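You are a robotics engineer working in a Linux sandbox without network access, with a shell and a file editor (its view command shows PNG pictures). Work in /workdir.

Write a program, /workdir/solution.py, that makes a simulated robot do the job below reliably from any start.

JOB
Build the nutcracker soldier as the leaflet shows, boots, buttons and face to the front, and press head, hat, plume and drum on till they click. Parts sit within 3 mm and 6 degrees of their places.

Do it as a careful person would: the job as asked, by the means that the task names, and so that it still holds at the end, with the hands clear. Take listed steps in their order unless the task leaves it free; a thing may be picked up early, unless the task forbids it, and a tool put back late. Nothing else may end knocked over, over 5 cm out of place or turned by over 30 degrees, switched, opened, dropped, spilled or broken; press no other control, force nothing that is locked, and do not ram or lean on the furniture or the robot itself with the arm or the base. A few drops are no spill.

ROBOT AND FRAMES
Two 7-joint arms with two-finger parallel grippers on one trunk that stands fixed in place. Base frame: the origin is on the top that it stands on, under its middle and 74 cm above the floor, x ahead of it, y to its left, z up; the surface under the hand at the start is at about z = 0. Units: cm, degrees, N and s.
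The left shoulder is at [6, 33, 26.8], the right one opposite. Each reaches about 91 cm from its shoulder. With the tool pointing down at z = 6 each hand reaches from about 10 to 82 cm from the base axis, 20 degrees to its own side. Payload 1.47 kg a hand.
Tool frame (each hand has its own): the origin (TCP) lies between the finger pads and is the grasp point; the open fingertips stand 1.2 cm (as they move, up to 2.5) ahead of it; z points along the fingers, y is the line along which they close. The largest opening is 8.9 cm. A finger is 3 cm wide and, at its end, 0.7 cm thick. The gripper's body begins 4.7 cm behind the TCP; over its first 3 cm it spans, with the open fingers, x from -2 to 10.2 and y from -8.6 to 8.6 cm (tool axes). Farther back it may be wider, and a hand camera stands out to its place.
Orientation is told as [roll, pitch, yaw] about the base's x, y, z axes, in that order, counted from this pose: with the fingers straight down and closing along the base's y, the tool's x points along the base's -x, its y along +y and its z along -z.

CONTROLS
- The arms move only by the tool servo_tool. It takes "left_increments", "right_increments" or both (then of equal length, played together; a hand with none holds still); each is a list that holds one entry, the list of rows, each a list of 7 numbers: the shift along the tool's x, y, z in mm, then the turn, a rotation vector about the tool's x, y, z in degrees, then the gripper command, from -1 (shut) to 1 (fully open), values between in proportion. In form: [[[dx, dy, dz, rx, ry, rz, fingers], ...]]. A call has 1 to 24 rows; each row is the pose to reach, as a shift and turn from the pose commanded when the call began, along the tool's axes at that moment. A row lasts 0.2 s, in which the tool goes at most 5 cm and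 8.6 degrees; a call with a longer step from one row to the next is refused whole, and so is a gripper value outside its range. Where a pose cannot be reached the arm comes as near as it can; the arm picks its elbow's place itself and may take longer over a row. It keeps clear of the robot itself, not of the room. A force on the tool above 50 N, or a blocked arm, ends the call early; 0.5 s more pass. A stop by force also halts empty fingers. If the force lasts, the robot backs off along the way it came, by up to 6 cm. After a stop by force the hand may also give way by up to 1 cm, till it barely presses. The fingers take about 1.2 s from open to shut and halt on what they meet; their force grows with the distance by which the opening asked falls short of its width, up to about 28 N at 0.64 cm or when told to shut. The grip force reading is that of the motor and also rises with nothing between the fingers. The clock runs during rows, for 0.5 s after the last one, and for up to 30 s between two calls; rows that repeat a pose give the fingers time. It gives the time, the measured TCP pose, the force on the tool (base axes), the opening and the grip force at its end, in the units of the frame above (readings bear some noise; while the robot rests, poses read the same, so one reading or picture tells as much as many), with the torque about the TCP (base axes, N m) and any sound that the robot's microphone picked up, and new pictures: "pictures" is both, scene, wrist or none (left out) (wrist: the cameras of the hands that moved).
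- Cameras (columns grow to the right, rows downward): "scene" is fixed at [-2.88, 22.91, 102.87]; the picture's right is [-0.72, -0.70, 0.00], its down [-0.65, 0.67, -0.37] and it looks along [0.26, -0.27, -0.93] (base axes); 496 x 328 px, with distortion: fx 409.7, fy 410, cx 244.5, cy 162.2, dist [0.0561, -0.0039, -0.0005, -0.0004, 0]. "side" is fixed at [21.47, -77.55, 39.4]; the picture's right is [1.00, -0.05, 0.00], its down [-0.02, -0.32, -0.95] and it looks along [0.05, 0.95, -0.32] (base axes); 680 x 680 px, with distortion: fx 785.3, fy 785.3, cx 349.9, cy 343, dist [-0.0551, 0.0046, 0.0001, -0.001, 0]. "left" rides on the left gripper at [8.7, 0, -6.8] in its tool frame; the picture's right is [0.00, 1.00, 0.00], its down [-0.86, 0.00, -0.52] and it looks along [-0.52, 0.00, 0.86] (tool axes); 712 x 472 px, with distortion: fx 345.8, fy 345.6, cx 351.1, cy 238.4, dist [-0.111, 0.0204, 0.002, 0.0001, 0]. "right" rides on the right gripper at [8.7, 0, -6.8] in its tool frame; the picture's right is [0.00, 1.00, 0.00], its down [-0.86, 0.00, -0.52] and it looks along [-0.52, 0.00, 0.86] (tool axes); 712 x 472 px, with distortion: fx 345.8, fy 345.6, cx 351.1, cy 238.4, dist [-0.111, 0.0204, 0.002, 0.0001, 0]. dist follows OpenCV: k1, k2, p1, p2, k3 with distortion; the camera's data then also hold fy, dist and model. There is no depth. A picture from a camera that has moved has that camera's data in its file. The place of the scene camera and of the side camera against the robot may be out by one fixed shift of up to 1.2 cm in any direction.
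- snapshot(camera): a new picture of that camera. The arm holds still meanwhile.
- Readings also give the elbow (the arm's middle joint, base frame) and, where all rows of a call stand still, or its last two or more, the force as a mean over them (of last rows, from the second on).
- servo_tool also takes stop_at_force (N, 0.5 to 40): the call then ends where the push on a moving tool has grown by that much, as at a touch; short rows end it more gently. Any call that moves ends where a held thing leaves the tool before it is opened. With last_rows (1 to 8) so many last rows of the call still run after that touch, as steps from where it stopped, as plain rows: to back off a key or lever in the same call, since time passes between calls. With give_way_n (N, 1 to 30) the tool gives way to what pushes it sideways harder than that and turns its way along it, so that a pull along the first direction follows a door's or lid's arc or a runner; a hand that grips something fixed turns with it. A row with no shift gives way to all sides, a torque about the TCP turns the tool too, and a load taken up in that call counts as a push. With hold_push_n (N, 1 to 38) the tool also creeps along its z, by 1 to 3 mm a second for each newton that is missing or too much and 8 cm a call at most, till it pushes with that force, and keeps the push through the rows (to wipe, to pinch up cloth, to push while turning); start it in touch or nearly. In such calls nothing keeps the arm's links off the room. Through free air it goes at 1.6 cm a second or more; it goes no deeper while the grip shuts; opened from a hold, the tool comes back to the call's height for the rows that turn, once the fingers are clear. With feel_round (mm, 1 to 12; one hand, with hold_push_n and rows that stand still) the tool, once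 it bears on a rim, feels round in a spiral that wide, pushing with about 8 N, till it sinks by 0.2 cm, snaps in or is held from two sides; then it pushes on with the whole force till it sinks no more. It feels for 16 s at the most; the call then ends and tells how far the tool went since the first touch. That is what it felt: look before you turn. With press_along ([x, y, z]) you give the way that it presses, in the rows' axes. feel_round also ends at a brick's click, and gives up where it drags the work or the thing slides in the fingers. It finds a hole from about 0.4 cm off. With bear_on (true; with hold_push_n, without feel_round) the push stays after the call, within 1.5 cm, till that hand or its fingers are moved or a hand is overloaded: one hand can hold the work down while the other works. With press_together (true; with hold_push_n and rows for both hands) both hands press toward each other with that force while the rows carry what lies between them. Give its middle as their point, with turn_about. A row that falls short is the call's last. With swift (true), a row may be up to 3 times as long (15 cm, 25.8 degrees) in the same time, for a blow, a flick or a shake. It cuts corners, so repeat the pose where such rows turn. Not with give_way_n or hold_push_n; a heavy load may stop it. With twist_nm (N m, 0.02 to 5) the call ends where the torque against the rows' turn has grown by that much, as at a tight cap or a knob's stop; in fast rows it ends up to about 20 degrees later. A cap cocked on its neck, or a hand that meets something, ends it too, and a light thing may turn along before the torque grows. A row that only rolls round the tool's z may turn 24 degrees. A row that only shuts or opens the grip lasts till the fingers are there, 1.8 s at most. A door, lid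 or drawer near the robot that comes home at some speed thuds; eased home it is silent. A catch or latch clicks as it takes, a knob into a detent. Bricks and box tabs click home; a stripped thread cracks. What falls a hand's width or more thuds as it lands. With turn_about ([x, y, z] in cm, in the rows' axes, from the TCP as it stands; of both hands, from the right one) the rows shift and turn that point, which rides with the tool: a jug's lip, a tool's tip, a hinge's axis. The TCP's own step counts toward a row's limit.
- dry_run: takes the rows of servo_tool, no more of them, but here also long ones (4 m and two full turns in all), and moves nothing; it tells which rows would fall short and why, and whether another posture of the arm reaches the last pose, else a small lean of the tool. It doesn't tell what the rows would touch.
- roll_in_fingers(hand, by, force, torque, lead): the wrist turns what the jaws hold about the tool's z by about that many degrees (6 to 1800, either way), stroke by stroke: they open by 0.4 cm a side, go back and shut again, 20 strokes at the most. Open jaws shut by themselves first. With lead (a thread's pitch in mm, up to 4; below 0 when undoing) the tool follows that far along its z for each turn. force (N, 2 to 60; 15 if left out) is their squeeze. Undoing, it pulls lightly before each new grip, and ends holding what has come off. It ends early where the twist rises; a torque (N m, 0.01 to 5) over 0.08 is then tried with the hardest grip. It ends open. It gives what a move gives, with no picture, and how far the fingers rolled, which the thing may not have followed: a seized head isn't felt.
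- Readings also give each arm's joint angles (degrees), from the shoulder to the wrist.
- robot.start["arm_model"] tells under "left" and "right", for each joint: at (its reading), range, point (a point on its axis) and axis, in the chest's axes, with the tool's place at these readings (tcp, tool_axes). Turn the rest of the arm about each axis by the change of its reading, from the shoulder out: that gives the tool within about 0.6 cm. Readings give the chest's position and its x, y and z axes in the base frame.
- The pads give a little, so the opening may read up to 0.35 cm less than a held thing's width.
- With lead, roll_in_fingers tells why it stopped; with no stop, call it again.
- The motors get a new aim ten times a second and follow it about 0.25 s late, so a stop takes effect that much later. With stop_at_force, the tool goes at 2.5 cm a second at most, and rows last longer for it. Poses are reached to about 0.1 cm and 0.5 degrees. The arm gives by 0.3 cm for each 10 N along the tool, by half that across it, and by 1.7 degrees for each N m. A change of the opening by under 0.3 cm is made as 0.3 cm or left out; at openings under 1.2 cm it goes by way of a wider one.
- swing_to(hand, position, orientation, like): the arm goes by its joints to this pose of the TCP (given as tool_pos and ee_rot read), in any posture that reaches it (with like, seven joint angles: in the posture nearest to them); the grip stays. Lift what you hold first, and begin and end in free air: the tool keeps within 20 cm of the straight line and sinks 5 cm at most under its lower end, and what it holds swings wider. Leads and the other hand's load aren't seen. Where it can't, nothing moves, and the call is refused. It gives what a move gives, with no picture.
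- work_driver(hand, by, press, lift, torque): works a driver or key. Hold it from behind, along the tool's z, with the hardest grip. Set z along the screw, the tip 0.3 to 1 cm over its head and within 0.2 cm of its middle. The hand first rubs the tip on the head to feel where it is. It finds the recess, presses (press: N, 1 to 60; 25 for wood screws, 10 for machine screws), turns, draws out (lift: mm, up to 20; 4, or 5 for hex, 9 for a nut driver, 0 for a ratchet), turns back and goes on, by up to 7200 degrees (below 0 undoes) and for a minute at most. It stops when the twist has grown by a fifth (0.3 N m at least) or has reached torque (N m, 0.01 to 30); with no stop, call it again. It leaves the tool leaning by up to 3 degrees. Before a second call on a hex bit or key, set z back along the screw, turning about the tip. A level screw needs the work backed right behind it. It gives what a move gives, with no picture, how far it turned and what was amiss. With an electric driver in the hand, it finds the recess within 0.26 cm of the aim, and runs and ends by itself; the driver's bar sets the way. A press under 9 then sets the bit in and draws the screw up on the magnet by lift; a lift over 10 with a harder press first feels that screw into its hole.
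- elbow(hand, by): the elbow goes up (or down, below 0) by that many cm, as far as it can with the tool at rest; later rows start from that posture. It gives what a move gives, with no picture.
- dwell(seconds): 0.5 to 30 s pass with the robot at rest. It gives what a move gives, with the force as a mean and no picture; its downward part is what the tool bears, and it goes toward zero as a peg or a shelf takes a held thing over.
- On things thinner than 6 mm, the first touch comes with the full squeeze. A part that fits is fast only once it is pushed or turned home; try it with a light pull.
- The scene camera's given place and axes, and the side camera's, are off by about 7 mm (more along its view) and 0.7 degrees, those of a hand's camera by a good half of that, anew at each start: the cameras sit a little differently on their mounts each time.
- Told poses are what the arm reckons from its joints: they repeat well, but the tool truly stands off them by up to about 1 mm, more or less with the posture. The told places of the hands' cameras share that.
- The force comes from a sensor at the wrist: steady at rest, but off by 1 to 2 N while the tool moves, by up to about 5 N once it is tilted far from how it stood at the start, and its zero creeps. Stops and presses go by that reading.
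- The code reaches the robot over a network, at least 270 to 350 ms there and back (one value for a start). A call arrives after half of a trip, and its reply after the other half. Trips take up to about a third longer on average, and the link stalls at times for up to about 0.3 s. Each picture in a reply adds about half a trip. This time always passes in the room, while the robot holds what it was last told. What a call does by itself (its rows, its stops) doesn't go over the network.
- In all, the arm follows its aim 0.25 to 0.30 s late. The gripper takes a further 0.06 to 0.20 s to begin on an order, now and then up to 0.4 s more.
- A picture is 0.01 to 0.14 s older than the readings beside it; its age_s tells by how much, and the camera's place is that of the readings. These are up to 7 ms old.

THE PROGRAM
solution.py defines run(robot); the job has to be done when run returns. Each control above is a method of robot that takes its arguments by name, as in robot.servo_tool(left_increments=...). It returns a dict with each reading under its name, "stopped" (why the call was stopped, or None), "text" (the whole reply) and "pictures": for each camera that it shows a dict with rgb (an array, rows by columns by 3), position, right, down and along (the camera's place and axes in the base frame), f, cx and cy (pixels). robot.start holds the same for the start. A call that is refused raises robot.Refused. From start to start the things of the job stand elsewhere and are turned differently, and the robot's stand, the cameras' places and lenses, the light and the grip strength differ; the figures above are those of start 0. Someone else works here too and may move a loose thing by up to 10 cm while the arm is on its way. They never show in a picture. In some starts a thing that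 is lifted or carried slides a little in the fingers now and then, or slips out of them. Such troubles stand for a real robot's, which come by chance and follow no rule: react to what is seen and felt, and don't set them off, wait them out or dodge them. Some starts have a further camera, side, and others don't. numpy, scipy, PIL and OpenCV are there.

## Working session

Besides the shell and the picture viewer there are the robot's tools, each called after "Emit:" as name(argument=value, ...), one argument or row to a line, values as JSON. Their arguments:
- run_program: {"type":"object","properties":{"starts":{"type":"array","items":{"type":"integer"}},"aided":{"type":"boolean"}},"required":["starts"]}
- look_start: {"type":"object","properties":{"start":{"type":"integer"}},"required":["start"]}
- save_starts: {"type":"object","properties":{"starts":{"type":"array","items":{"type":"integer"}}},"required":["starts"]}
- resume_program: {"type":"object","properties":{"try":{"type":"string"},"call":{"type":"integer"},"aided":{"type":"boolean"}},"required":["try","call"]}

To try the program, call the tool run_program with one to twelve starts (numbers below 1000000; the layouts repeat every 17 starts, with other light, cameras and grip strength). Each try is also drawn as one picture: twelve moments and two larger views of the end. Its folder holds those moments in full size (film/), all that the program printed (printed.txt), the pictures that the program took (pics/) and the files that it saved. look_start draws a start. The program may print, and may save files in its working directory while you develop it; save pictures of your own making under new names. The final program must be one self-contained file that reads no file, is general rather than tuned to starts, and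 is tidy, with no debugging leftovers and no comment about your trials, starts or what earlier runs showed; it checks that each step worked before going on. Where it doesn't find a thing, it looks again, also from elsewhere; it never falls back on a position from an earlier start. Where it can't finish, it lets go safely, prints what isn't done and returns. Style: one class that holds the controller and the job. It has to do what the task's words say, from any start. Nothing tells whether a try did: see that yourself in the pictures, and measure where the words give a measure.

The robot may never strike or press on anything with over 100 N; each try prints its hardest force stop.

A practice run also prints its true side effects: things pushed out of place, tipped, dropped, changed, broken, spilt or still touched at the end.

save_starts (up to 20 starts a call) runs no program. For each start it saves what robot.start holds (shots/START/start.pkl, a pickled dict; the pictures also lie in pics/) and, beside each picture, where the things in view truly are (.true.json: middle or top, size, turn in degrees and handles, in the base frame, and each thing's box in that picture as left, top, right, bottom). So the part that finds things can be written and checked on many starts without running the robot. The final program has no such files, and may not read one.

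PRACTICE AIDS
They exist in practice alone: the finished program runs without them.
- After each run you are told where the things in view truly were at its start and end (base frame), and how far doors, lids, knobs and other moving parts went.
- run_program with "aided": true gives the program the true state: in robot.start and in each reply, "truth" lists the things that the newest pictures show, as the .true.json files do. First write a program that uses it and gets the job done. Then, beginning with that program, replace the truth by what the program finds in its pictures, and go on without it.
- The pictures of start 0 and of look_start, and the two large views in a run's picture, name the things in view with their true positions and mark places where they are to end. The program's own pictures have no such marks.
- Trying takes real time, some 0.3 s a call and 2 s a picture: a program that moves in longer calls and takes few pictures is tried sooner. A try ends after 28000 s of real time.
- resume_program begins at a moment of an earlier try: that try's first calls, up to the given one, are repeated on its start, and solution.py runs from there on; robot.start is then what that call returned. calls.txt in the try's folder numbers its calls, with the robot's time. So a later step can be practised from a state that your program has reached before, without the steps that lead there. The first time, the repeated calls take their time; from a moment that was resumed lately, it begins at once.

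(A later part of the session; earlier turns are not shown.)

```bash
cd /workdir; ls; ls dev; ls runs | tail -30; cat solution.py; cat dev/mk.sh; cat dev/dev.py; wc -l dev/p*.py
```

```text
bak
dev
pics
runs
shots
solution.py
start0
view
__pycache__
bak.sh
c1.py
c2.py
c3.py
c4.py
cal0.pkl
cal14.pkl
cal15.pkl
cal16.pkl
cal2.pkl
cal3.pkl
cal4.pkl
cal9.pkl
core.py
dev.py
dims.py
e1.py
e2.py
e3.py
e4.py
e5.py
e6.py
e7.py
e8.py
e9.py
ed.py
ex.py
full.py
lay0.pkl
lay1.pkl
lay10.pkl
lay11.pkl
lay12.pkl
lay13.pkl
lay14.pkl
lay15.pkl
lay16.pkl
lay2.pkl
lay3.pkl
lay4.pkl
lay5.pkl
lay6.pkl
lay8.pkl
lay9.pkl
lg.py
mem.py
mem2.py
mk.sh
mont.py
notes.txt
o1
o2
p0_head.py
p0b_shapes.py
p1_class.py
p2_motion.py
p3_vision.py
p4_job.py
p5_do.py
q1.py
q10.py
q11.py
q12.py
q13.py
q14.py
q15.py
q16.py
q2.py
q3.py
q4.py
q5.py
q6.py
q7.py
q8.py
q9.py
res.py
resume.txt
rows.pkl
rows2.pkl
rp.py
shapes0.py
stub.py
survey.py
t1.py
t10.py
t11.py
t12.py
t13.py
t14.py
t15.py
t16.py
t17.py
t2.py
t3.py
t4.py
t5.py
t6.py
t7.py
t8.py
t9.py
te.py
tm.py
tour.py
tp.py
tq.py
tq2.py
tq3.py
tr.py
tr2.py
truth.py
tt.py
tv.py
tva.sh
vis0.py
x1.py
x2.py
010_start12
010_start5
012_start1
012_start11
012_start13
012_start7
012_start9
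013_start0
013_start14
013_start15
013_start16
013_start2
013_start3
013_start4
013_start9
014_start1
014_start14
014_start15
014_start16
014_start2
014_start3
014_start4
014_start6
014_start8
014_start9
015_start3
016_start8
017_start2
018_start6
018_start8
import sys
sys.path.insert(0,'/workdir/dev')
from dev import run
cd /workdir/dev; cat p0_head.py p0b_shapes.py p1_class.py p2_motion.py p3_vision.py p4_job.py p5_do.py > core.py
from core import *
import pickle,time,sys,os,glob,traceback,warnings; warnings.simplefilter('ignore')
np.set_printoptions(precision=2,suppress=True,linewidth=220)
ALLSEATS=[s for v in STEPS.values() for s in v]
class Dev(Builder):
    def __init__(s,robot):
        super().__init__(robot); s.log=open('log.pkl','wb'); s.first=robot.start; pickle.dump(('start',{k:v for k,v in robot.start.items() if k!='pictures'}),s.log); s.tag='survey'; s.n=0; s.out=open('notes.txt','w'); s.t0=time.time()
    def note(s,*a):
        a=[x if not isinstance(x,tuple) else ' '.join(map(str,x)) for x in a]
        print('%d %.0f'%(s.n,s.state['clock']),s.tag,*a,file=s.out,flush=True)
    def call(s,control,**a):
        s.n+=1
        try: r=super().call(control,**a)
        except s.robot.Refused as e: s.note('REFUSED',control,e,{k:np.round(v,1) for k,v in a.items() if k in('position','orientation','like')}); raise
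        pickle.dump((s.tag,dict(r,n=s.n,args=(control,a),belief={k:(t.pose,t.hand) for k,t in s.things.items()},mount=dict(s.mount))),s.log); s.log.flush()
        if r.get('stopped'): s.note('STOP',r['stopped'][:70] if 'as was asked' not in r['stopped'] else 'touch')
        if r.get('heard'): s.note('HEARD',r['heard'])
        return r
    def recover(s):
        if s.lost_things():
            s.note('recover',[t.name for t in s.lost_things()]); super().recover(); s.note('still lost',[t.name for t in s.lost_things()])
    def checkpoint(s,tag):
        s.tag=tag
        T={k:{a:(v if a!='seat' or v is None else [i for i,x in enumerate(ALLSEATS) if x is v][0]) for a,v in vars(t).items() if a not in('shape','views')} for k,t in s.things.items()}
        pickle.dump((T,s.mount,s.asked,s.aim),open('cp%d.pkl'%s.n,'wb'))
    def restore(s,folder,n):
        T,s.mount,s.asked,s.aim=pickle.load(open(f'{folder}/cp{n}.pkl','rb')); s.n=n
        for k,t in T.items():
            vars(s.things[k]).update(t,studied=False)
            if t['seat'] is not None: s.things[k].seat=ALLSEATS[t['seat']]
def run(robot,Dev=Dev):
    resumed=robot.start['clock']>0
    if resumed:
        folder,n=open('/workdir/dev/resume.txt').read().split(); folder='/workdir/runs/'+folder; now=robot.start
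        b=Dev(Record(start=pickle.load(open(folder+'/start.pkl','rb')))); b.robot=robot; b.state=now; b.restore(folder,int(n)); pickle.dump(b.first,open('start.pkl','wb'))
    else: b=Dev(robot); pickle.dump(robot.start,open('start.pkl','wb'))
    try:
        if not resumed: b.look_round()
        b.build()
    except Exception: print(traceback.format_exc()[-900:])
    finally:
        import resource; print('real %.0f cpu %.0f mem %.0f'%(time.time()-b.t0,time.process_time(),resource.getrusage(0).ru_maxrss/1e3))
   275 dev/p0_head.py
   431 dev/p0b_shapes.py
    18 dev/p1_class.py
   405 dev/p2_motion.py
   293 dev/p3_vision.py
   351 dev/p4_job.py
   368 dev/p5_do.py
  2141 total
```

```bash
cd /workdir/dev; cat p0_head.py p0b_shapes.py
```

```text
"""Builds the nutcracker soldier with two arms.

Lengths are in cm and angles in degrees. Poses are 4 x 4 matrices in the base frame. In a
part's own frame z runs up its axis from its lowest point and its front faces -y.
"""
from itertools import product
from types import SimpleNamespace as Record

import cv2
import numpy as np
from scipy import ndimage
from scipy.spatial import ConvexHull
from scipy.spatial.distance import cdist
from scipy.spatial.transform import Rotation

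HANDS = ("left", "right")
OTHER = {"left": "right", "right": "left"}
X, Y, Z = np.eye(3)
TOOL_DOWN = np.diag([-1.0, 1.0, -1.0, 1.0])
FULL_OPENING = 8.9
TRAVEL_FLOOR = 30.0  # a hand and its load swing above this height
HAND_MARGIN = 0.7    # room wanted round the body of a hand
ARM_MARGIN = 1.5     # room wanted round the links of an arm
SELF_MARGIN = 1.6    # the robot keeps its hands about this far from its stand
MARGINAL = 20.0      # the cost of a path that is only good enough when a plan has no other
PARKED = np.array([80.0, -6.0, -135.0, 38.0, 0.0, 135.0, 0.0])  # joints: high up on the arm's own side
TABLE_MIDDLE, TABLE_HALF = np.array([27.0, 8.0]), np.array([33.0, 48.0])

# Paints. ROOM is any dull colour, ANY is any colour at all, and the last two are patterns.
TABLE, GREEN, RED, BLUE, BLACK, WHITE, GOLD, WOOD, SKIN, HOLE, ROOM, ANY, BUSY, BRUSHES = range(14)

# A paint's colour as logarithms against the table's: lightness, red/green and blue/green.
# Then its spread in lightness, in depth of colour and in hue.
COLOURS = np.array([[-0.03, 0.002, -0.003, 0.20, 0.04, 0.025], [-0.38, -0.45, -0.30, 0.32, 0.17, 0.05],
                    [-0.60, 0.95, 0.04, 0.34, 0.25, 0.07], [-0.65, -0.21, 0.31, 0.27, 0.16, 0.06],
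                    [-0.95, 0.00, 0.035, 0.34, 0.07, 0.05], [0.33, 0.012, -0.03, 0.27, 0.045, 0.03],
                    [-0.40, 0.22, -0.68, 0.38, 0.19, 0.06], [0.10, 0.13, -0.23, 0.32, 0.05, 0.035],
                    [0.00, 0.19, -0.20, 0.36, 0.07, 0.045], [-1.20, 0.00, -0.01, 0.30, 0.30, 0.30]])


# ---------------------------------------------------------------------------- geometry

def shift(x=0.0, y=0.0, z=0.0):
    pose = np.eye(4)
    pose[:3, 3] = x, y, z
    return pose


def turn(axis, degrees):
    pose = np.eye(4)
    pose[:3, :3] = cv2.Rodrigues(np.asarray(axis, float) * np.radians(degrees))[0]
    return pose


def frame(x_axis, y_axis, z_axis, origin):
    pose = np.eye(4)
    pose[:3] = np.column_stack([x_axis, y_axis, z_axis, origin])
    return pose


def inverse(pose):
    return np.linalg.inv(pose)


def unit(v):
    v = np.asarray(v, float)
    return v / np.maximum(np.linalg.norm(v, axis=-1, keepdims=True), 1e-9)


def transform(pose, points):
    """Points (..., n, 3) taken through poses (..., 4, 4)."""
    points = np.asarray(points, float)
    if points.ndim == 1:
        return pose[..., :3, :3] @ points + pose[..., :3, 3]
    return points @ np.swapaxes(pose[..., :3, :3], -1, -2) + pose[..., None, :3, 3]


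def rotation_vector(pose):
    """The turn of poses (..., 4, 4) as rotation vectors in degrees."""
    flat = Rotation.from_matrix(pose[..., :3, :3].reshape(-1, 3, 3)).as_rotvec(degrees=True)
    return flat.reshape(pose.shape[:-2] + (3,))


def gap(a, b):
    """Distance and angle between poses."""
    step = inverse(a) @ b
    return (np.linalg.norm(step[..., :3, 3], axis=-1),
            np.linalg.norm(rotation_vector(step), axis=-1))


def angle_between(u, v):
    return np.degrees(np.arccos(np.clip(np.sum(unit(u) * unit(v), -1), -1, 1)))


def wrap(degrees):
    return (degrees + 180.0) % 360.0 - 180.0


def densify(path, length, angle):
    """Waypoints (..., k, 4, 4) with poses put in between, at most so far apart."""
    path = np.asarray(path)
    poses = [path[..., 0, :, :]]
    for k in range(path.shape[-3] - 1):
        a, b = path[..., k, :, :], path[..., k + 1, :, :]
        step = inverse(a) @ b
        spin = rotation_vector(step)
        count = int(np.ceil(max(np.linalg.norm(step[..., :3, 3], axis=-1).max() / length,
                                np.linalg.norm(spin, axis=-1).max() / angle, 1e-3)))
        for share in np.arange(1, count + 1) / count:
            part = np.broadcast_to(np.eye(4), step.shape).copy()
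            part[..., :3, 3] = share * step[..., :3, 3]
            part[..., :3, :3] = Rotation.from_rotvec(
                share * spin.reshape(-1, 3), degrees=True).as_matrix().reshape(part[..., :3, :3].shape)
            poses.append(a @ part)
    return np.stack(poses, axis=-3)


# ----------------------------------------------------------------------- convex solids

def solid(points, paint):
    """The convex hull of the points, with its planes, edges and triangles."""
    points = np.asarray(points, float)
    hull = ConvexHull(points)
    planes = hull.equations
    face, corner = np.nonzero(hull.neighbors > np.arange(len(planes))[:, None])
    sides = np.stack([planes[face], planes[hull.neighbors[face, corner]]], 1)
    ends = hull.simplices[face[:, None], (corner[:, None] + [1, 2]) % 3]
    bend = angle_between(sides[:, 0, :3], sides[:, 1, :3])
    centre = (points.min(0) + points.max(0)) / 2
    return Record(pose=np.eye(4), paint=paint, points=points, centre=centre,
                  reach=np.linalg.norm(points - centre, axis=1).max(),
                  planes=np.unique(planes.round(5), axis=0).astype(np.float32),
                  ends=points[ends[bend > 0.5]], sides=sides[bend > 0.5], sharp=bend[bend > 0.5] > 55,
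                  triangles=points[hull.simplices], normals=planes[:, :3])


def lathe(profile, paint=ROOM, at=np.eye(4), arc=None, sides=28):
    """A profile of (radius, z) turned about the z axis; an arc is counted from the front."""
    if arc is None:
        angles = np.arange(sides) * 2 * np.pi / sides
    else:
        angles = np.radians(np.linspace(*arc, 3 + int((arc[1] - arc[0]) / 12)))
    swell = 2 / (1 + np.cos((angles[1] - angles[0]) / 2))
    return solid(transform(at, [(swell * radius * np.sin(angle), -swell * radius * np.cos(angle), z)
                                for radius, z in profile for angle in angles]), paint)


def rod(z0, z1, radius, paint=ROOM, at=np.eye(4), arc=None, sides=28):
    return lathe([(radius, z0), (radius, z1)], paint, at, arc, sides)


def block(xs, ys, zs, paint=ROOM, at=np.eye(4), rounding=0.0):
    spans = np.array([xs, ys, zs], float)
    signs = np.array(list(product((-1, 1), repeat=3)))
    corners = spans.mean(1) + signs * ((spans[:, 1] - spans[:, 0]) / 2 - rounding)
    outward = unit(list(product((0, 1), repeat=3))[1:]) * 1.04 if rounding else np.zeros((1, 3))
    return solid(transform(at, (corners[:, None] + rounding * signs[:, None] * outward).reshape(-1, 3)), paint)


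def placed(solids, pose):
    return [Record(**{**vars(one), "pose": pose @ one.pose}) for one in solids]


def in_chunks(function, items, size):
    """A function of many items, worked out a few at a time to save memory."""
    return np.concatenate([function(items[first:first + size]) for first in range(0, max(len(items), 1), size)])


def distance_to(solids, points, horizon=12.0):
    """Signed distance from points (..., 3) to the nearest solid, cut off at the horizon."""
    centres = np.reshape([transform(one.pose, one.centre) for one in solids], (-1, 3))
    reaches = np.array([one.reach for one in solids])

    def measure(flat):
        nearest = np.full(len(flat), horizon)
        outside = np.maximum(flat.min(0, initial=1e9) - centres, centres - flat.max(0, initial=-1e9)).max(1)
        close = np.flatnonzero(outside < reaches + horizon)
        for k, away in zip(close, cdist(centres[close], flat) - reaches[close, None]):
            one, near = solids[k], np.flatnonzero(away < nearest)
            local = (flat[near] - one.pose[:3, 3]) @ one.pose[:3, :3]
            signed = (one.planes[:, :3] @ local.T + one.planes[:, 3:]).max(0)
            nearest[near] = np.minimum(nearest[near], np.maximum(signed, away[near]))
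        return nearest

    return in_chunks(measure, points.reshape(-1, 3), 20000).reshape(points.shape[:-1])


def cast(solids, camera, spots):
    """Depth, paint and surface normal (camera axes) of what is seen at the spots (n, 2)."""
    rays = np.column_stack([spots, np.ones(len(spots))]).astype(np.float32)
    lengths = np.linalg.norm(rays, axis=1)
    rise = rays @ camera[2, :3]
    depth = -camera[2, 3] / np.minimum(rise, -1e-3)
    on_table = np.abs(transform(camera, rays * depth[:, None])[:, :2] - TABLE_MIDDLE) < TABLE_HALF
    paint = np.where(on_table.all(1), TABLE, ROOM)
    normal = np.tile(camera[2, :3], (len(rays), 1))
    into_camera = inverse(camera)
    for one in solids:
        pose = into_camera @ one.pose
        centre = transform(pose, one.centre)
        near = np.flatnonzero(np.maximum(rays @ centre / lengths, 0) ** 2 > centre @ centre - one.reach ** 2)
        if not len(near):
            continue
        facing = (one.planes[:, :3] @ pose[:3, :3].T).astype(np.float32)
        offset = one.planes[:, 3] - facing @ pose[:3, 3].astype(np.float32)
        nearness = (facing / -np.where(np.abs(offset) < 1e-5, 1e-5, offset)[:, None]) @ rays[near].T
        front = offset > 0
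        if not front.any() or front.all():
            continue
        enter = nearness[front].min(0)
        hit = (enter > nearness[~front].max(0)) & (enter * depth[near] > 1)
        depth[near[hit]], paint[near[hit]] = 1 / enter[hit], one.paint
        normal[near[hit]] = facing[front][nearness[front][:, hit].argmin(0)]
    return depth, paint, normal


def outline(one, eye, spacing):
    """Points along a solid's sharp edges and its silhouette from the eye, with their directions."""
    facing = one.sides @ np.append(transform(inverse(one.pose), eye), 1) > 0
    ends = one.ends[(facing[:, 0] != facing[:, 1]) | (facing.all(1) & one.sharp)]
    lengths = np.linalg.norm(ends[:, 1] - ends[:, 0], axis=1)
    stations = np.arange(spacing / 2, lengths.sum(), spacing)
    edge = np.searchsorted(np.cumsum(lengths), stations)
    along = unit(ends[edge, 1] - ends[edge, 0])
    points = ends[edge, 1] - (np.cumsum(lengths)[edge] - stations)[:, None] * along
    return transform(one.pose, points), along @ one.pose[:3, :3].T


# ------------------------------------------------------------------- the robot's shape

CAMERA_MOUNT = shift(8.7, 0, -6.8) @ turn(Y, -31.1) @ turn(Z, 90)

# The camera post between the arms, and the feet of the arms.
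STAND = [rod(0, 8.6, 5.4, sides=16), block((-12.6, 7.9), (-2.8, 2.8), (8.4, 11.2)),
         rod(0, 90, 2.1, at=shift(-0.3, 0, 10.5) @ turn(Y, -15.0), sides=12)]
STAND += [one for y in (33, -33) for one in placed(
    [rod(0, 1.2, 6.5, sides=16), rod(0, 24, 5.0, sides=16), block((-10, 0), (-3, 3), (0, 6))], shift(6, y))]
LINK = block((-5, 5), (-5, 5), (-5, 5), rounding=3.5)


def fingertip(opening):
    """How far the fingertips stand ahead of the TCP: the fingers ride on swinging links."""
    return np.sqrt(5.47 ** 2 - (opening / 2 - 0.95) ** 2) - 3.0


def hand_balls(opening):
    """Balls (x, y, z, radius) in the tool frame that cover a hand and the room it needs."""
    tip, half = fingertip(opening), opening / 2
    knuckle = np.array([half + 1.1, tip - 4.1])
    corner = np.array([np.interp(opening, [0, 4.5, 8.9], [4.4, 6.3, 7.7]),
                       np.interp(opening, [0, 4.5, 8.9], [-4.1, -4.8, -6.5])])
    finger = [(x, half + 0.33, tip - back, 0.36)
              for x in (-1.25, -0.42, 0.42, 1.25) for back in (0.33, 1.0, 1.8, 2.6, 3.4)]
    finger += [(x, half + 0.8, tip - back, 0.65) for x in (-0.35, 0.35) for back in (1.5, 2.3, 3.1)]
    finger += [(x, knuckle[0] - 0.2, knuckle[1] - back, 0.85) for x in (-0.8, 0.8) for back in (0, 1.3)]
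    finger += [(0, *(knuckle + share * (corner - knuckle)), 1.2) for share in (0.33, 0.66, 1.0)]
    body = [(x, y, -5.9, 1.3) for x in (-1.0, 0.4, 1.8) for y in (0.7, 2.2, 3.7)]
    body += [(0.3, 2.5, -8.0, 3.0), (0.2, 1.6, -11.0, 3.7), (0, 0.8, -14.0, 4.1),
             (0, 0.9, -17.0, 4.3), (-4.3, 0.7, -9.2, 1.9), (-4.3, 0.7, -10.8, 1.9),
             (9.5, 0, -8.0, 2.3), (7.2, 0, -9.9, 1.0), (5.3, 0, -11.0, 1.0)]
    side = np.vstack([finger, np.array(body) + [0, 0, 0, HAND_MARGIN]])
    return np.vstack([side, (side * [1, -1, 1, 1])[side[:, 1] > 0]])


def hand_solids(opening):
    """What a hand hides from a camera, in the tool frame."""
    tip, half = fingertip(opening), opening / 2
    solids = [block((-2.3, 3.1), (-5.2, 5.2), (-22, -4.5)), block((3, 11.4), (-2, 2), (-12, -9.5))]
    for side in (-1, 1):
        solids.append(block((-1.7, 1.7), sorted(side * np.array([half - 0.15, half + 0.9])), (tip - 4, tip + 0.2)))
        solids.append(block((-1.1, 1.1), sorted(side * np.array([half, half + 1.5])), (tip - 4, tip - 0.7)))
        solids.append(block((-1.7, 1.7), sorted(side * np.array([half, half + 3.6])), (-6, tip - 3.1)))
    return solids


# --------------------------------------------------------------------------- the things

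def rounded(radius, z, bend):
    """The profile of a rounded end at z; the bend is below 0 at a lower end."""
    return [(radius - abs(bend) * (1 - np.cos(angle)), z - bend * (1 - np.sin(angle)))
            for angle in np.radians([0, 30, 60, 90])]


def peg(root, end, radius=0.4, chamfer=0.1, at=np.eye(4)):
    profile = [(radius, root), (radius, end - np.sign(end - root) * chamfer), (radius - chamfer, end)]
    return lathe(profile, SKIN, at, sides=16)


def bore(x, y, z, radius):
    return rod(z - 0.1, z + 0.003, radius, HOLE, shift(x, y), sides=16)


def dot(radius, degrees, z, size, paint):
    """A round mark on a cylinder, so many degrees from its front."""
    ring = np.arange(12) * np.pi / 6
    angles = np.radians(degrees) + size * np.cos(ring) / radius
    return solid(np.column_stack([radius * np.sin(angles), -radius * np.cos(angles),
                                  z + size * np.sin(ring)]), paint)


def bound(z0, z1, radius, at=np.eye(4)):
    return rod(z0, z1, radius, at=at, sides=16)


DIRECTIONS = unit([step for step in product(range(-3, 4), repeat=3) if max(np.abs(step)) == 3]).astype(np.float32)


def exposed(solids, points):
    """From which of the directions (d, n) no solid hides the points."""
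    hidden = np.zeros((len(DIRECTIONS), len(points)), bool)
    for one in solids:
        outside = (points @ one.planes[:, :3].T + one.planes[:, 3]).astype(np.float32)
        for row, rate in zip(hidden, DIRECTIONS @ one.planes[:, :3].T + 1e-5):
            crossing = -outside / rate
            row |= crossing[:, rate < 0].max(1, initial=0) < crossing[:, rate > 0].min(1)
    return ~hidden


def sampled(solids, whole, grain):
    """Points about a grain apart on the bare surface of some solids of a whole."""
    random = np.random.default_rng(0)
    surface = []
    for one in solids:
        areas = np.linalg.norm(np.cross(*(one.triangles[:, 1:] - one.triangles[:, :1]).swapaxes(0, 1)), axis=1) / 2
        face = np.searchsorted(np.cumsum(areas), np.arange(grain ** 2 / 2, areas.sum(), grain ** 2))
< truncated lines 326-437 >
..., 92), turns_freely=True, width=3.65, shaft=(0.1, 2.7), holds=(1.7, 2.1, 2.5)),
    "plume": shape(
        [peg(1.2, 0, 0.3, 0.08), rod(1.2, 1.46, 0.7, GOLD, sides=16),
         lathe([(0.69, 1.46), (0.71, 2.45), (0.56, 3.2), (0.08, 3.86)], WHITE, sides=16)],
        [bound(0, 1.2, 0.3), bound(1.2, 3.86, 0.7)], ([WHITE], 2.5), column(0.35, 1.0, 0.3) + column(1.9, 3.1, 0.7),
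        grain=0.2, tilts=(70, 110), turns_freely=True, width=1.4, shaft=(1.2, 2.9), holds=(2.3, 2.7, 3.1)),
    "staff": shape(
        [rod(0, 13.4, 0.3, GOLD, sides=16), lathe([(0.68, 13.4), (0.7, 14.8), (0.18, 15.6)], GOLD, sides=16)],
        [bound(0, 13.4, 0.3), bound(13.4, 15.6, 0.7)], ([GOLD], 9.0), column(0.35, 13.0, 0.32) + column(14, 14.9, 0.7),
        grain=0.3, tilts=(86, 90), turns_freely=True, width=0.6, shaft=(3.0, 13.0), holds=(6.0, 8.0, 10.0)),
}

# In the order in which they are looked for, with the regions of those that are only in the way.
THINGS = ("plinth", "rack", "leaflet", "tin", "staff", "plume", "coat", "hat", "drum", "head",
          "one leg", "other leg", "one arm", "other arm", "glass")
REGIONS = {"leaflet": ((42, 74), (-14, 26)), "tin": ((18, 54), (-54, -26)), "glass": ((18, 56), (42, 74))}
RACK_HOLES = {"leg": (-7, RACK_TOP - 1.3), "arm": (0, 0.5), "staff": (7, 0.5), "plume": (7, RACK_TOP - 1.2)}
# Where fingertips press on a part that clicks: the height on it and their opening.
PRESS_AT = {"head": (3.8, 1.4), "hat": (3.8, 0.0), "plume": (3.6, 0.5), "drum": (2.77, 0.0)}
PARTS_REGION = ((-6, 62), (-42, 58))


def seat_on(base, offset, depth, way=Z, clicks=False, any_spin=False):
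    """Where a part goes: its pose on a base, how deep its joint is and the way out of it."""
    return Record(base=base, offset=offset, depth=depth, way=way, clicks=clicks, any_spin=any_spin)


# The steps of the leaflet.
STEPS = {
    "leg": [seat_on("plinth", shift(x, 0.8, PLINTH_TOP - 1.3), 1.3) for x in (1.25, -1.25)],
    "coat": [seat_on("plinth", shift(0, 0.8, 8.8), 1.3)],
    "arm": [seat_on("coat", turn(Z, side) @ shift(3.45, 0, -0.9), 1.6, way=X) for side in (0, 180)],
    "head": [seat_on("coat", shift(z=6.4), 1.3, clicks=True)],
    "hat": [seat_on("head", shift(z=3.8), 1.3, clicks=True)],
    "plume": [seat_on("hat", shift(z=2.6), 1.2, clicks=True)],
    "staff": [seat_on("plinth", shift(-5.6, -1.2, 0.42), 1.38)],
    "drum": [seat_on("plinth", shift(4.3, -2.8, PLINTH_TOP), 1.3, clicks=True)],
}


# ------------------------------------------------------------------------------ grasps

GAPE, RELEASE = 1.6, 1.1  # how much wider than a part the fingers open to take it and to let it go
# Where a peg is tried, beside its place as seen. The figure rides up over an arm's peg that is a
# little high, but is pushed away by one that is low.
PEG_OFFSETS = np.array([(0, 0, 0)] * 2 + [0.22 * turn(Z, angle)[:3, 0] for angle in (0, 180, 90, 270)])
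ARM_OFFSETS = np.array([(0, 0, 0.09), (0, 0, 0.17), (0, 0, 0.03), (0, 0.08, 0.12), (0, -0.08, 0.12), (0, 0, 0.26)])
STIRRING = np.array([0.055 * min(3, row, 22 - row) * turn(Z, 35 * row)[:3, 0] for row in range(1, 23)])
SLANTS = np.arange(-120, 121, 15)
AZIMUTHS = np.arange(0, 360, 15)


def grasp_choices(shape_, pose):
    """Tool poses in a part's frame by slant, azimuth and place on the pads, and their costs.

    The fingers always close across the part's axis. Of a part that lies at this pose, one
    azimuth has them close level.
    """
    tip = fingertip(shape_.width)
    places = np.array([shift(aside, 0, hold) for hold in shape_.holds for aside in np.arange(-1.5, 1.6, 0.15)])
    planar = places @ spins(Y, SLANTS)[:, None] @ TOOL_DOWN @ shift(z=1.2 - tip)
    x, _, z = np.moveaxis(transform(inverse(planar), np.outer(np.arange(*shape_.shaft, 0.1), Z)), -1, 0)
    inside = np.minimum(np.minimum(1.5 - np.abs(x), tip - z), z - tip + 3.8).clip(0, 0.7)
    contact = inside.sum(-1) / 7
    cost = np.where((contact > 0.35) & (inside.max(-1) > 0.38), 1.1 / (contact + 0.05), np.inf)
    body = hand_balls(shape_.width)
    body = body[body[:, 2] < -4]
    cost[(distance_to(shape_.bounds, transform(planar, body[:, :3])) < body[:, 3] - 0.4).any(-1)] = np.inf
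    level = np.degrees(np.arctan2(pose[2, 1], pose[2, 0])) if abs(pose[2, 2]) < 0.97 else 0.0
    grasps = spins(Z, AZIMUTHS + (level + 7.5) % 15 - 7.5)[:, None] @ planar[:, None]
    cost = np.repeat(cost[:, None] + np.abs(SLANTS + 5)[:, None, None] / 120, len(AZIMUTHS), 1)
    proud = shape_.points[np.hypot(*shape_.points[:, :2].T) > shape_.width / 2 + 0.1]
    for some, their_cost in zip(grasps.reshape(-1, *grasps.shape[2:]), cost.reshape(-1, cost.shape[2])):
        x, y, z = np.moveaxis(transform(inverse(some), proud), -1, 0)
        their_cost[((np.abs(x) < 1.8) & (np.abs(y) > shape_.width / 2 + 0.1) & (z < tip + 0.3)).any(-1)] = np.inf
    eye = transform(grasps, CAMERA_MOUNT[:3, 3]) - [0, 0, shape_.holds[0]]
    front, easy = shape_.front
    cost += np.maximum(angle_between(eye, front) - easy, 0) / 30 + np.maximum(35 - angle_between(eye, Z), 0) / 25
    return grasps, cost


def moved_by(poses, steps):
    """Poses (..., 4, 4) shifted by steps (..., 3) along the base's axes."""
    poses = np.array(poses)
    poses[..., :3, 3] += steps
    return poses


# ---------------------------------------------------------------------------- pictures

# How far (cm and degrees) a camera may be off in one picture, and on its mount.
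ARM_SLACK = np.array([0.025] * 3 + [0.035] * 3)
MOUNT_SLACK = np.array([0.35, 0.35, 0.6, 0.35, 0.35, 0.35])
# How far a held part may be off: when just taken, in a firm grip, and once it has slid in the fingers.
TAKEN = np.array([0.12, 0.06, 0.08, 0.6, 0.6, 5.0])
FIRM = np.array([0.03, 0.03, 0.03, 0.3, 0.3, 1.0])
SLIPPED = np.array([0.3, 0.05, 0.5, 0.6, 5.0, 6.0])
EDGE_WEIGHT = 1.0  # per pixel squared; neighbouring edge points share their errors
GRID_STEP = 1 / 190
GRID = np.stack(np.meshgrid(np.arange(-215, 216), np.arange(-135, 136)), -1) * GRID_STEP


def to_pixels(view, spots):
    """Pixels for spots, which are (x / z, y / z) in the camera's axes."""
    k1, k2, p1, p2, k3 = view.distortion
    x, y = spots[..., 0], spots[..., 1]
    r = x * x + y * y
    scale = 1 + r * (k1 + r * (k2 + r * k3))
    bent = np.stack([x * scale + 2 * p1 * x * y + p2 * (r + 2 * x * x),
                     y * scale + 2 * p2 * x * y + p1 * (r + 2 * y * y)], -1)
    return (bent * view.focal + view.middle).astype(np.float32)


def in_picture(view, spots, border):
    pixels = to_pixels(view, spots)
    return ((pixels > border) & (pixels < np.array(view.rgb.shape[1::-1]) - 1 - border)
            & (np.abs(spots) < 1.25)).all(-1)


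def tones(rgb):
    logs = np.log(np.maximum(rgb, 0).astype(np.float32) + 10)
    return np.stack([logs.mean(-1), logs[..., 0] - logs[..., 1], logs[..., 2] - logs[..., 1]], -1)


def paint_costs(tone):
    """How unlikely tones (..., 3) are for each paint up to ANY, along a new first axis."""
    costs = []
    for light, red, blue, *spreads in COLOURS.tolist():
        along = unit([red, blue]).tolist()
        d_red, d_blue = tone[..., 1] - red, tone[..., 2] - blue
        offsets = tone[..., 0] - light, d_red * along[0] + d_blue * along[1], d_blue * along[0] - d_red * along[1]
        square = sum((offset / spread) ** 2 for offset, spread in zip(offsets, spreads))
        costs.append(np.minimum(3.5 * np.log1p(square / 4) + float(np.log(np.prod(spreads))), 0))
    costs.append(np.minimum.reduce([costs[paint] for paint in (TABLE, BLACK, WHITE, WOOD, SKIN)]))
    costs.append(np.minimum.reduce(costs))
    return np.array(costs, np.float32)


def rate_colours(view):
    """Fills in the cost of each paint over the grid, against the table as this picture shows it."""
    pixels = to_pixels(view, GRID)
    tone = tones(cv2.remap(cv2.GaussianBlur(view.rgb, (0, 0), 0.7), pixels, None, cv2.INTER_LINEAR))
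    bare = (view.behind == TABLE) & (view.depth > 0)
    bare = bare if bare.sum() > 2000 else view.depth > 20
    hue = np.median(tone[bare], axis=0)[1:]
    bare &= np.abs(tone[..., 1:] - hue).sum(-1) < 0.15
    usual = np.median(tone[bare], axis=0)
    local, offset = np.zeros_like(tone[::4, ::4]), (tone - usual)[::4, ::4]
    for tolerance in (0.6, 0.3, 0.2):
        weight = bare[::4, ::4, None] * np.exp(-((offset - local)[..., :1] / tolerance) ** 2)
        local = (ndimage.gaussian_filter(weight * offset, (6, 6, 0))
                 / (ndimage.gaussian_filter(weight, (6, 6, 0)) + 0.03))
    view.table = usual + local
    costs = paint_costs(tone - cv2.resize(view.table, tone.shape[1::-1]))
    slope = ndimage.gaussian_filter(ndimage.gaussian_gradient_magnitude(tone[..., 0], 1.0), 1.5)
    reddening = ndimage.white_tophat(ndimage.gaussian_filter(tone[..., 1], 1.0), 15)
    patterns = np.clip([np.log(slope / 0.022 + 1e-3), (reddening - 0.05) / 0.06], -1.0, 2.0)
    view.costs = np.concatenate([costs, np.take_along_axis(costs, view.behind[None], 0) - patterns]).astype(np.float16)


def grid_cells(camera, points):
    """The grid cell in which each point appears (0 if in none), and its depth."""
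    seen = transform(inverse(camera).astype(np.float32), points)
    depth = np.maximum(seen[..., 2], 1)
    rows, columns = GRID.shape[:2]
    column_ = (seen[..., 0] / (depth * GRID_STEP) + columns / 2).astype(int)
    row = (seen[..., 1] / (depth * GRID_STEP) + rows / 2).astype(int)
    inside = (column_ > 0) & (column_ < columns) & (row > 0) & (row < rows) & (depth > 3)
    return np.where(inside, row * columns + column_, 0), depth


def gain_at(view, paints, cells, depth):
    """How much better the paints explain these cells than what is known to be there."""
    costs = view.costs.reshape(len(view.costs), -1)
    gain = costs[view.behind.ravel()[cells], cells].astype(np.float32) - costs[paints, cells]
    free = view.depth.ravel()[cells] > depth - 0.4
    return np.clip(gain, -3, 3) * free, free


def model_edges(solids, scene, view, camera):
    """The edges that these solids should show in the view, with the paints on either side."""
    pixel = 1 / view.focal[0]
    eye = camera[:3, 3]
    spacing = 4 * pixel * np.linalg.norm(transform(solids[0].pose, solids[0].centre) - eye)
    points, along = map(np.vstack, zip(*[outline(one, eye, spacing) for one in solids]))
    seen = transform(inverse(camera), points)
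    spots = seen[:, :2] / np.maximum(seen[:, 2:], 0.1)
    keep = (seen[:, 2] > 3) & in_picture(view, spots, 6)
    points, seen, spots, along = points[keep], seen[keep], spots[keep], along[keep] @ camera[:3, :3]
    across = unit(along[:, :2] - spots * along[:, 2:])[:, ::-1] * [1, -1]
    probes = spots + pixel * np.array([-1.8, -0.4, 0, 0.4, 1.8])[:, None, None] * across
    depth, paint, normal = (found.reshape(5, len(spots), *found.shape[1:])
                            for found in cast(scene, camera, probes.reshape(-1, 2)))
    contrast = ((paint[1] != paint[3]) | (angle_between(normal[1], normal[3]) > 60)
                | (np.abs(depth[1] - depth[3]) > 1))
    keep = (depth[2] > seen[:, 2] - 0.12) & (paint[0] == paint[1]) & (paint[3] == paint[4]) & contrast
    return Record(points=points[keep], spots=spots[keep], across=across[keep], paints=paint[::4, keep])


def match_edges(view, edges, reach):
    """Finds each edge in the picture within so many pixels: sets its 'found' and its 'weight'."""
    pixel, count = 1 / view.focal[0], len(edges.spots)
    offsets = np.arange(-reach - 3, reach + 3.1, 0.5)
    probes = edges.spots[:, None] + pixel * offsets[:, None] * edges.across[:, None]
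    aside = 1.2 * pixel * edges.across[:, None, ::-1] * [-1, 1]
    profile = np.mean([cv2.remap(view.rgb, to_pixels(view, probes + side * aside), None, cv2.INTER_CUBIC,
                                 borderMode=cv2.BORDER_REPLICATE) for side in (-1, 0, 1)], axis=0)
    slope = 2 * np.linalg.norm(ndimage.gaussian_filter1d(profile, 1.6, axis=1, order=1), axis=2)
    strength = slope / (profile.mean(2) + 30)
    table = cv2.remap(view.table, np.float32((edges.spots[:, None] - GRID[0, 0]) / (4 * GRID_STEP) - 0.4), None,
                      cv2.INTER_LINEAR, borderMode=cv2.BORDER_REPLICATE)
    costs, each = paint_costs(tones(profile) - table), np.arange(count)
    doubt = 0
    for paints, step in zip(np.minimum(edges.paints, ANY), (4, -4)):
        excess = np.roll(costs[paints, each] - costs[ANY], step, axis=1)
        doubt += np.minimum(excess, np.where(np.isin(paints, (TABLE, ROOM)), 2.0, 4.0)[:, None])
    peaks = (slope >= np.roll(slope, 1, 1)) & (slope > np.roll(slope, -1, 1)) & (np.abs(offsets) <= reach)
    merit = peaks * np.minimum(strength, 0.1) * np.exp(-(offsets / reach) ** 2 - 0.4 * doubt)
    best = merit.argmax(1).clip(1, len(offsets) - 2)
    before, here, after = (slope[each, best + step] for step in (-1, 0, 1))
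    offset = offsets[best] + 0.25 * (before - after) / np.minimum(before - 2 * here + after, -1e-6)
    edges.found = edges.spots + pixel * offset.clip(-reach, reach)[:, None] * edges.across
    edges.weight = (np.clip((strength[each, best] - 0.015) / 0.04, 0, 1) * (merit[each, best] > 0)
                    / (1 + (doubt[each, best] / 4) ** 2))


def edge_rates(view, edges, pose):
    """Sets the edges' misses in pixels; gives their rates for the thing, the view and the mount."""
    seen = transform(pose, edges.points)
    spots = seen[:, :2] / seen[:, 2:]
    edges.miss = view.focal[0] * np.sum((edges.found - spots) * edges.across, 1)
    rate = view.focal[0] * np.column_stack([edges.across, -np.sum(edges.across * spots, 1)]) / seen[:, 2:]
    own = rate @ pose[:3, :3]
    camera = -np.hstack([rate, np.radians(np.cross(seen, rate))])
    return np.hstack([own, np.radians(np.cross(edges.points, own)), camera, camera])


def twist(six):
    """A pose from a shift and a rotation vector."""
    return shift(*six[:3]) @ turn(six[3:], 1.0)


def untwist(pose):
    return np.concatenate([pose[:3, 3], rotation_vector(pose)])


def spins(axis, degrees):
    poses = np.tile(np.eye(4), (len(degrees), 1, 1))
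    poses[:, :3, :3] = Rotation.from_rotvec(np.outer(degrees, axis), degrees=True).as_matrix()
    return poses


def distinct(shape_, poses, merit, count):
    """The indices of the best poses that differ clearly from each other."""
    marks = transform(poses, [(0, 0, 0), (0, 0, shape_.height), (0, 0 if shape_.turns_freely else -2, 0)])
    chosen, merit = [], np.array(merit, float)
    while len(chosen) < count and np.isfinite(merit).any():
        chosen.append(merit.argmax())
        merit[np.linalg.norm(marks - marks[chosen[-1]], axis=2).max(1) < 1.2] = -np.inf
    return np.array(chosen)


def resting(shape_, rests):
    """Poses on the table for rests (n, 5): x and y of the key, heading, tilt and spin."""
    poses = spins(Z, rests[:, 2]) @ spins(X, rests[:, 3]) @ spins(Z, rests[:, 4])
    poses[:, :2, 3] = rests[:, :2] - shape_.key[1] * poses[:, :2, 2]
    poses[:, 2, 3] = -(poses[:, 2, :3] @ shape_.corners.T).min(1)
    return poses
```

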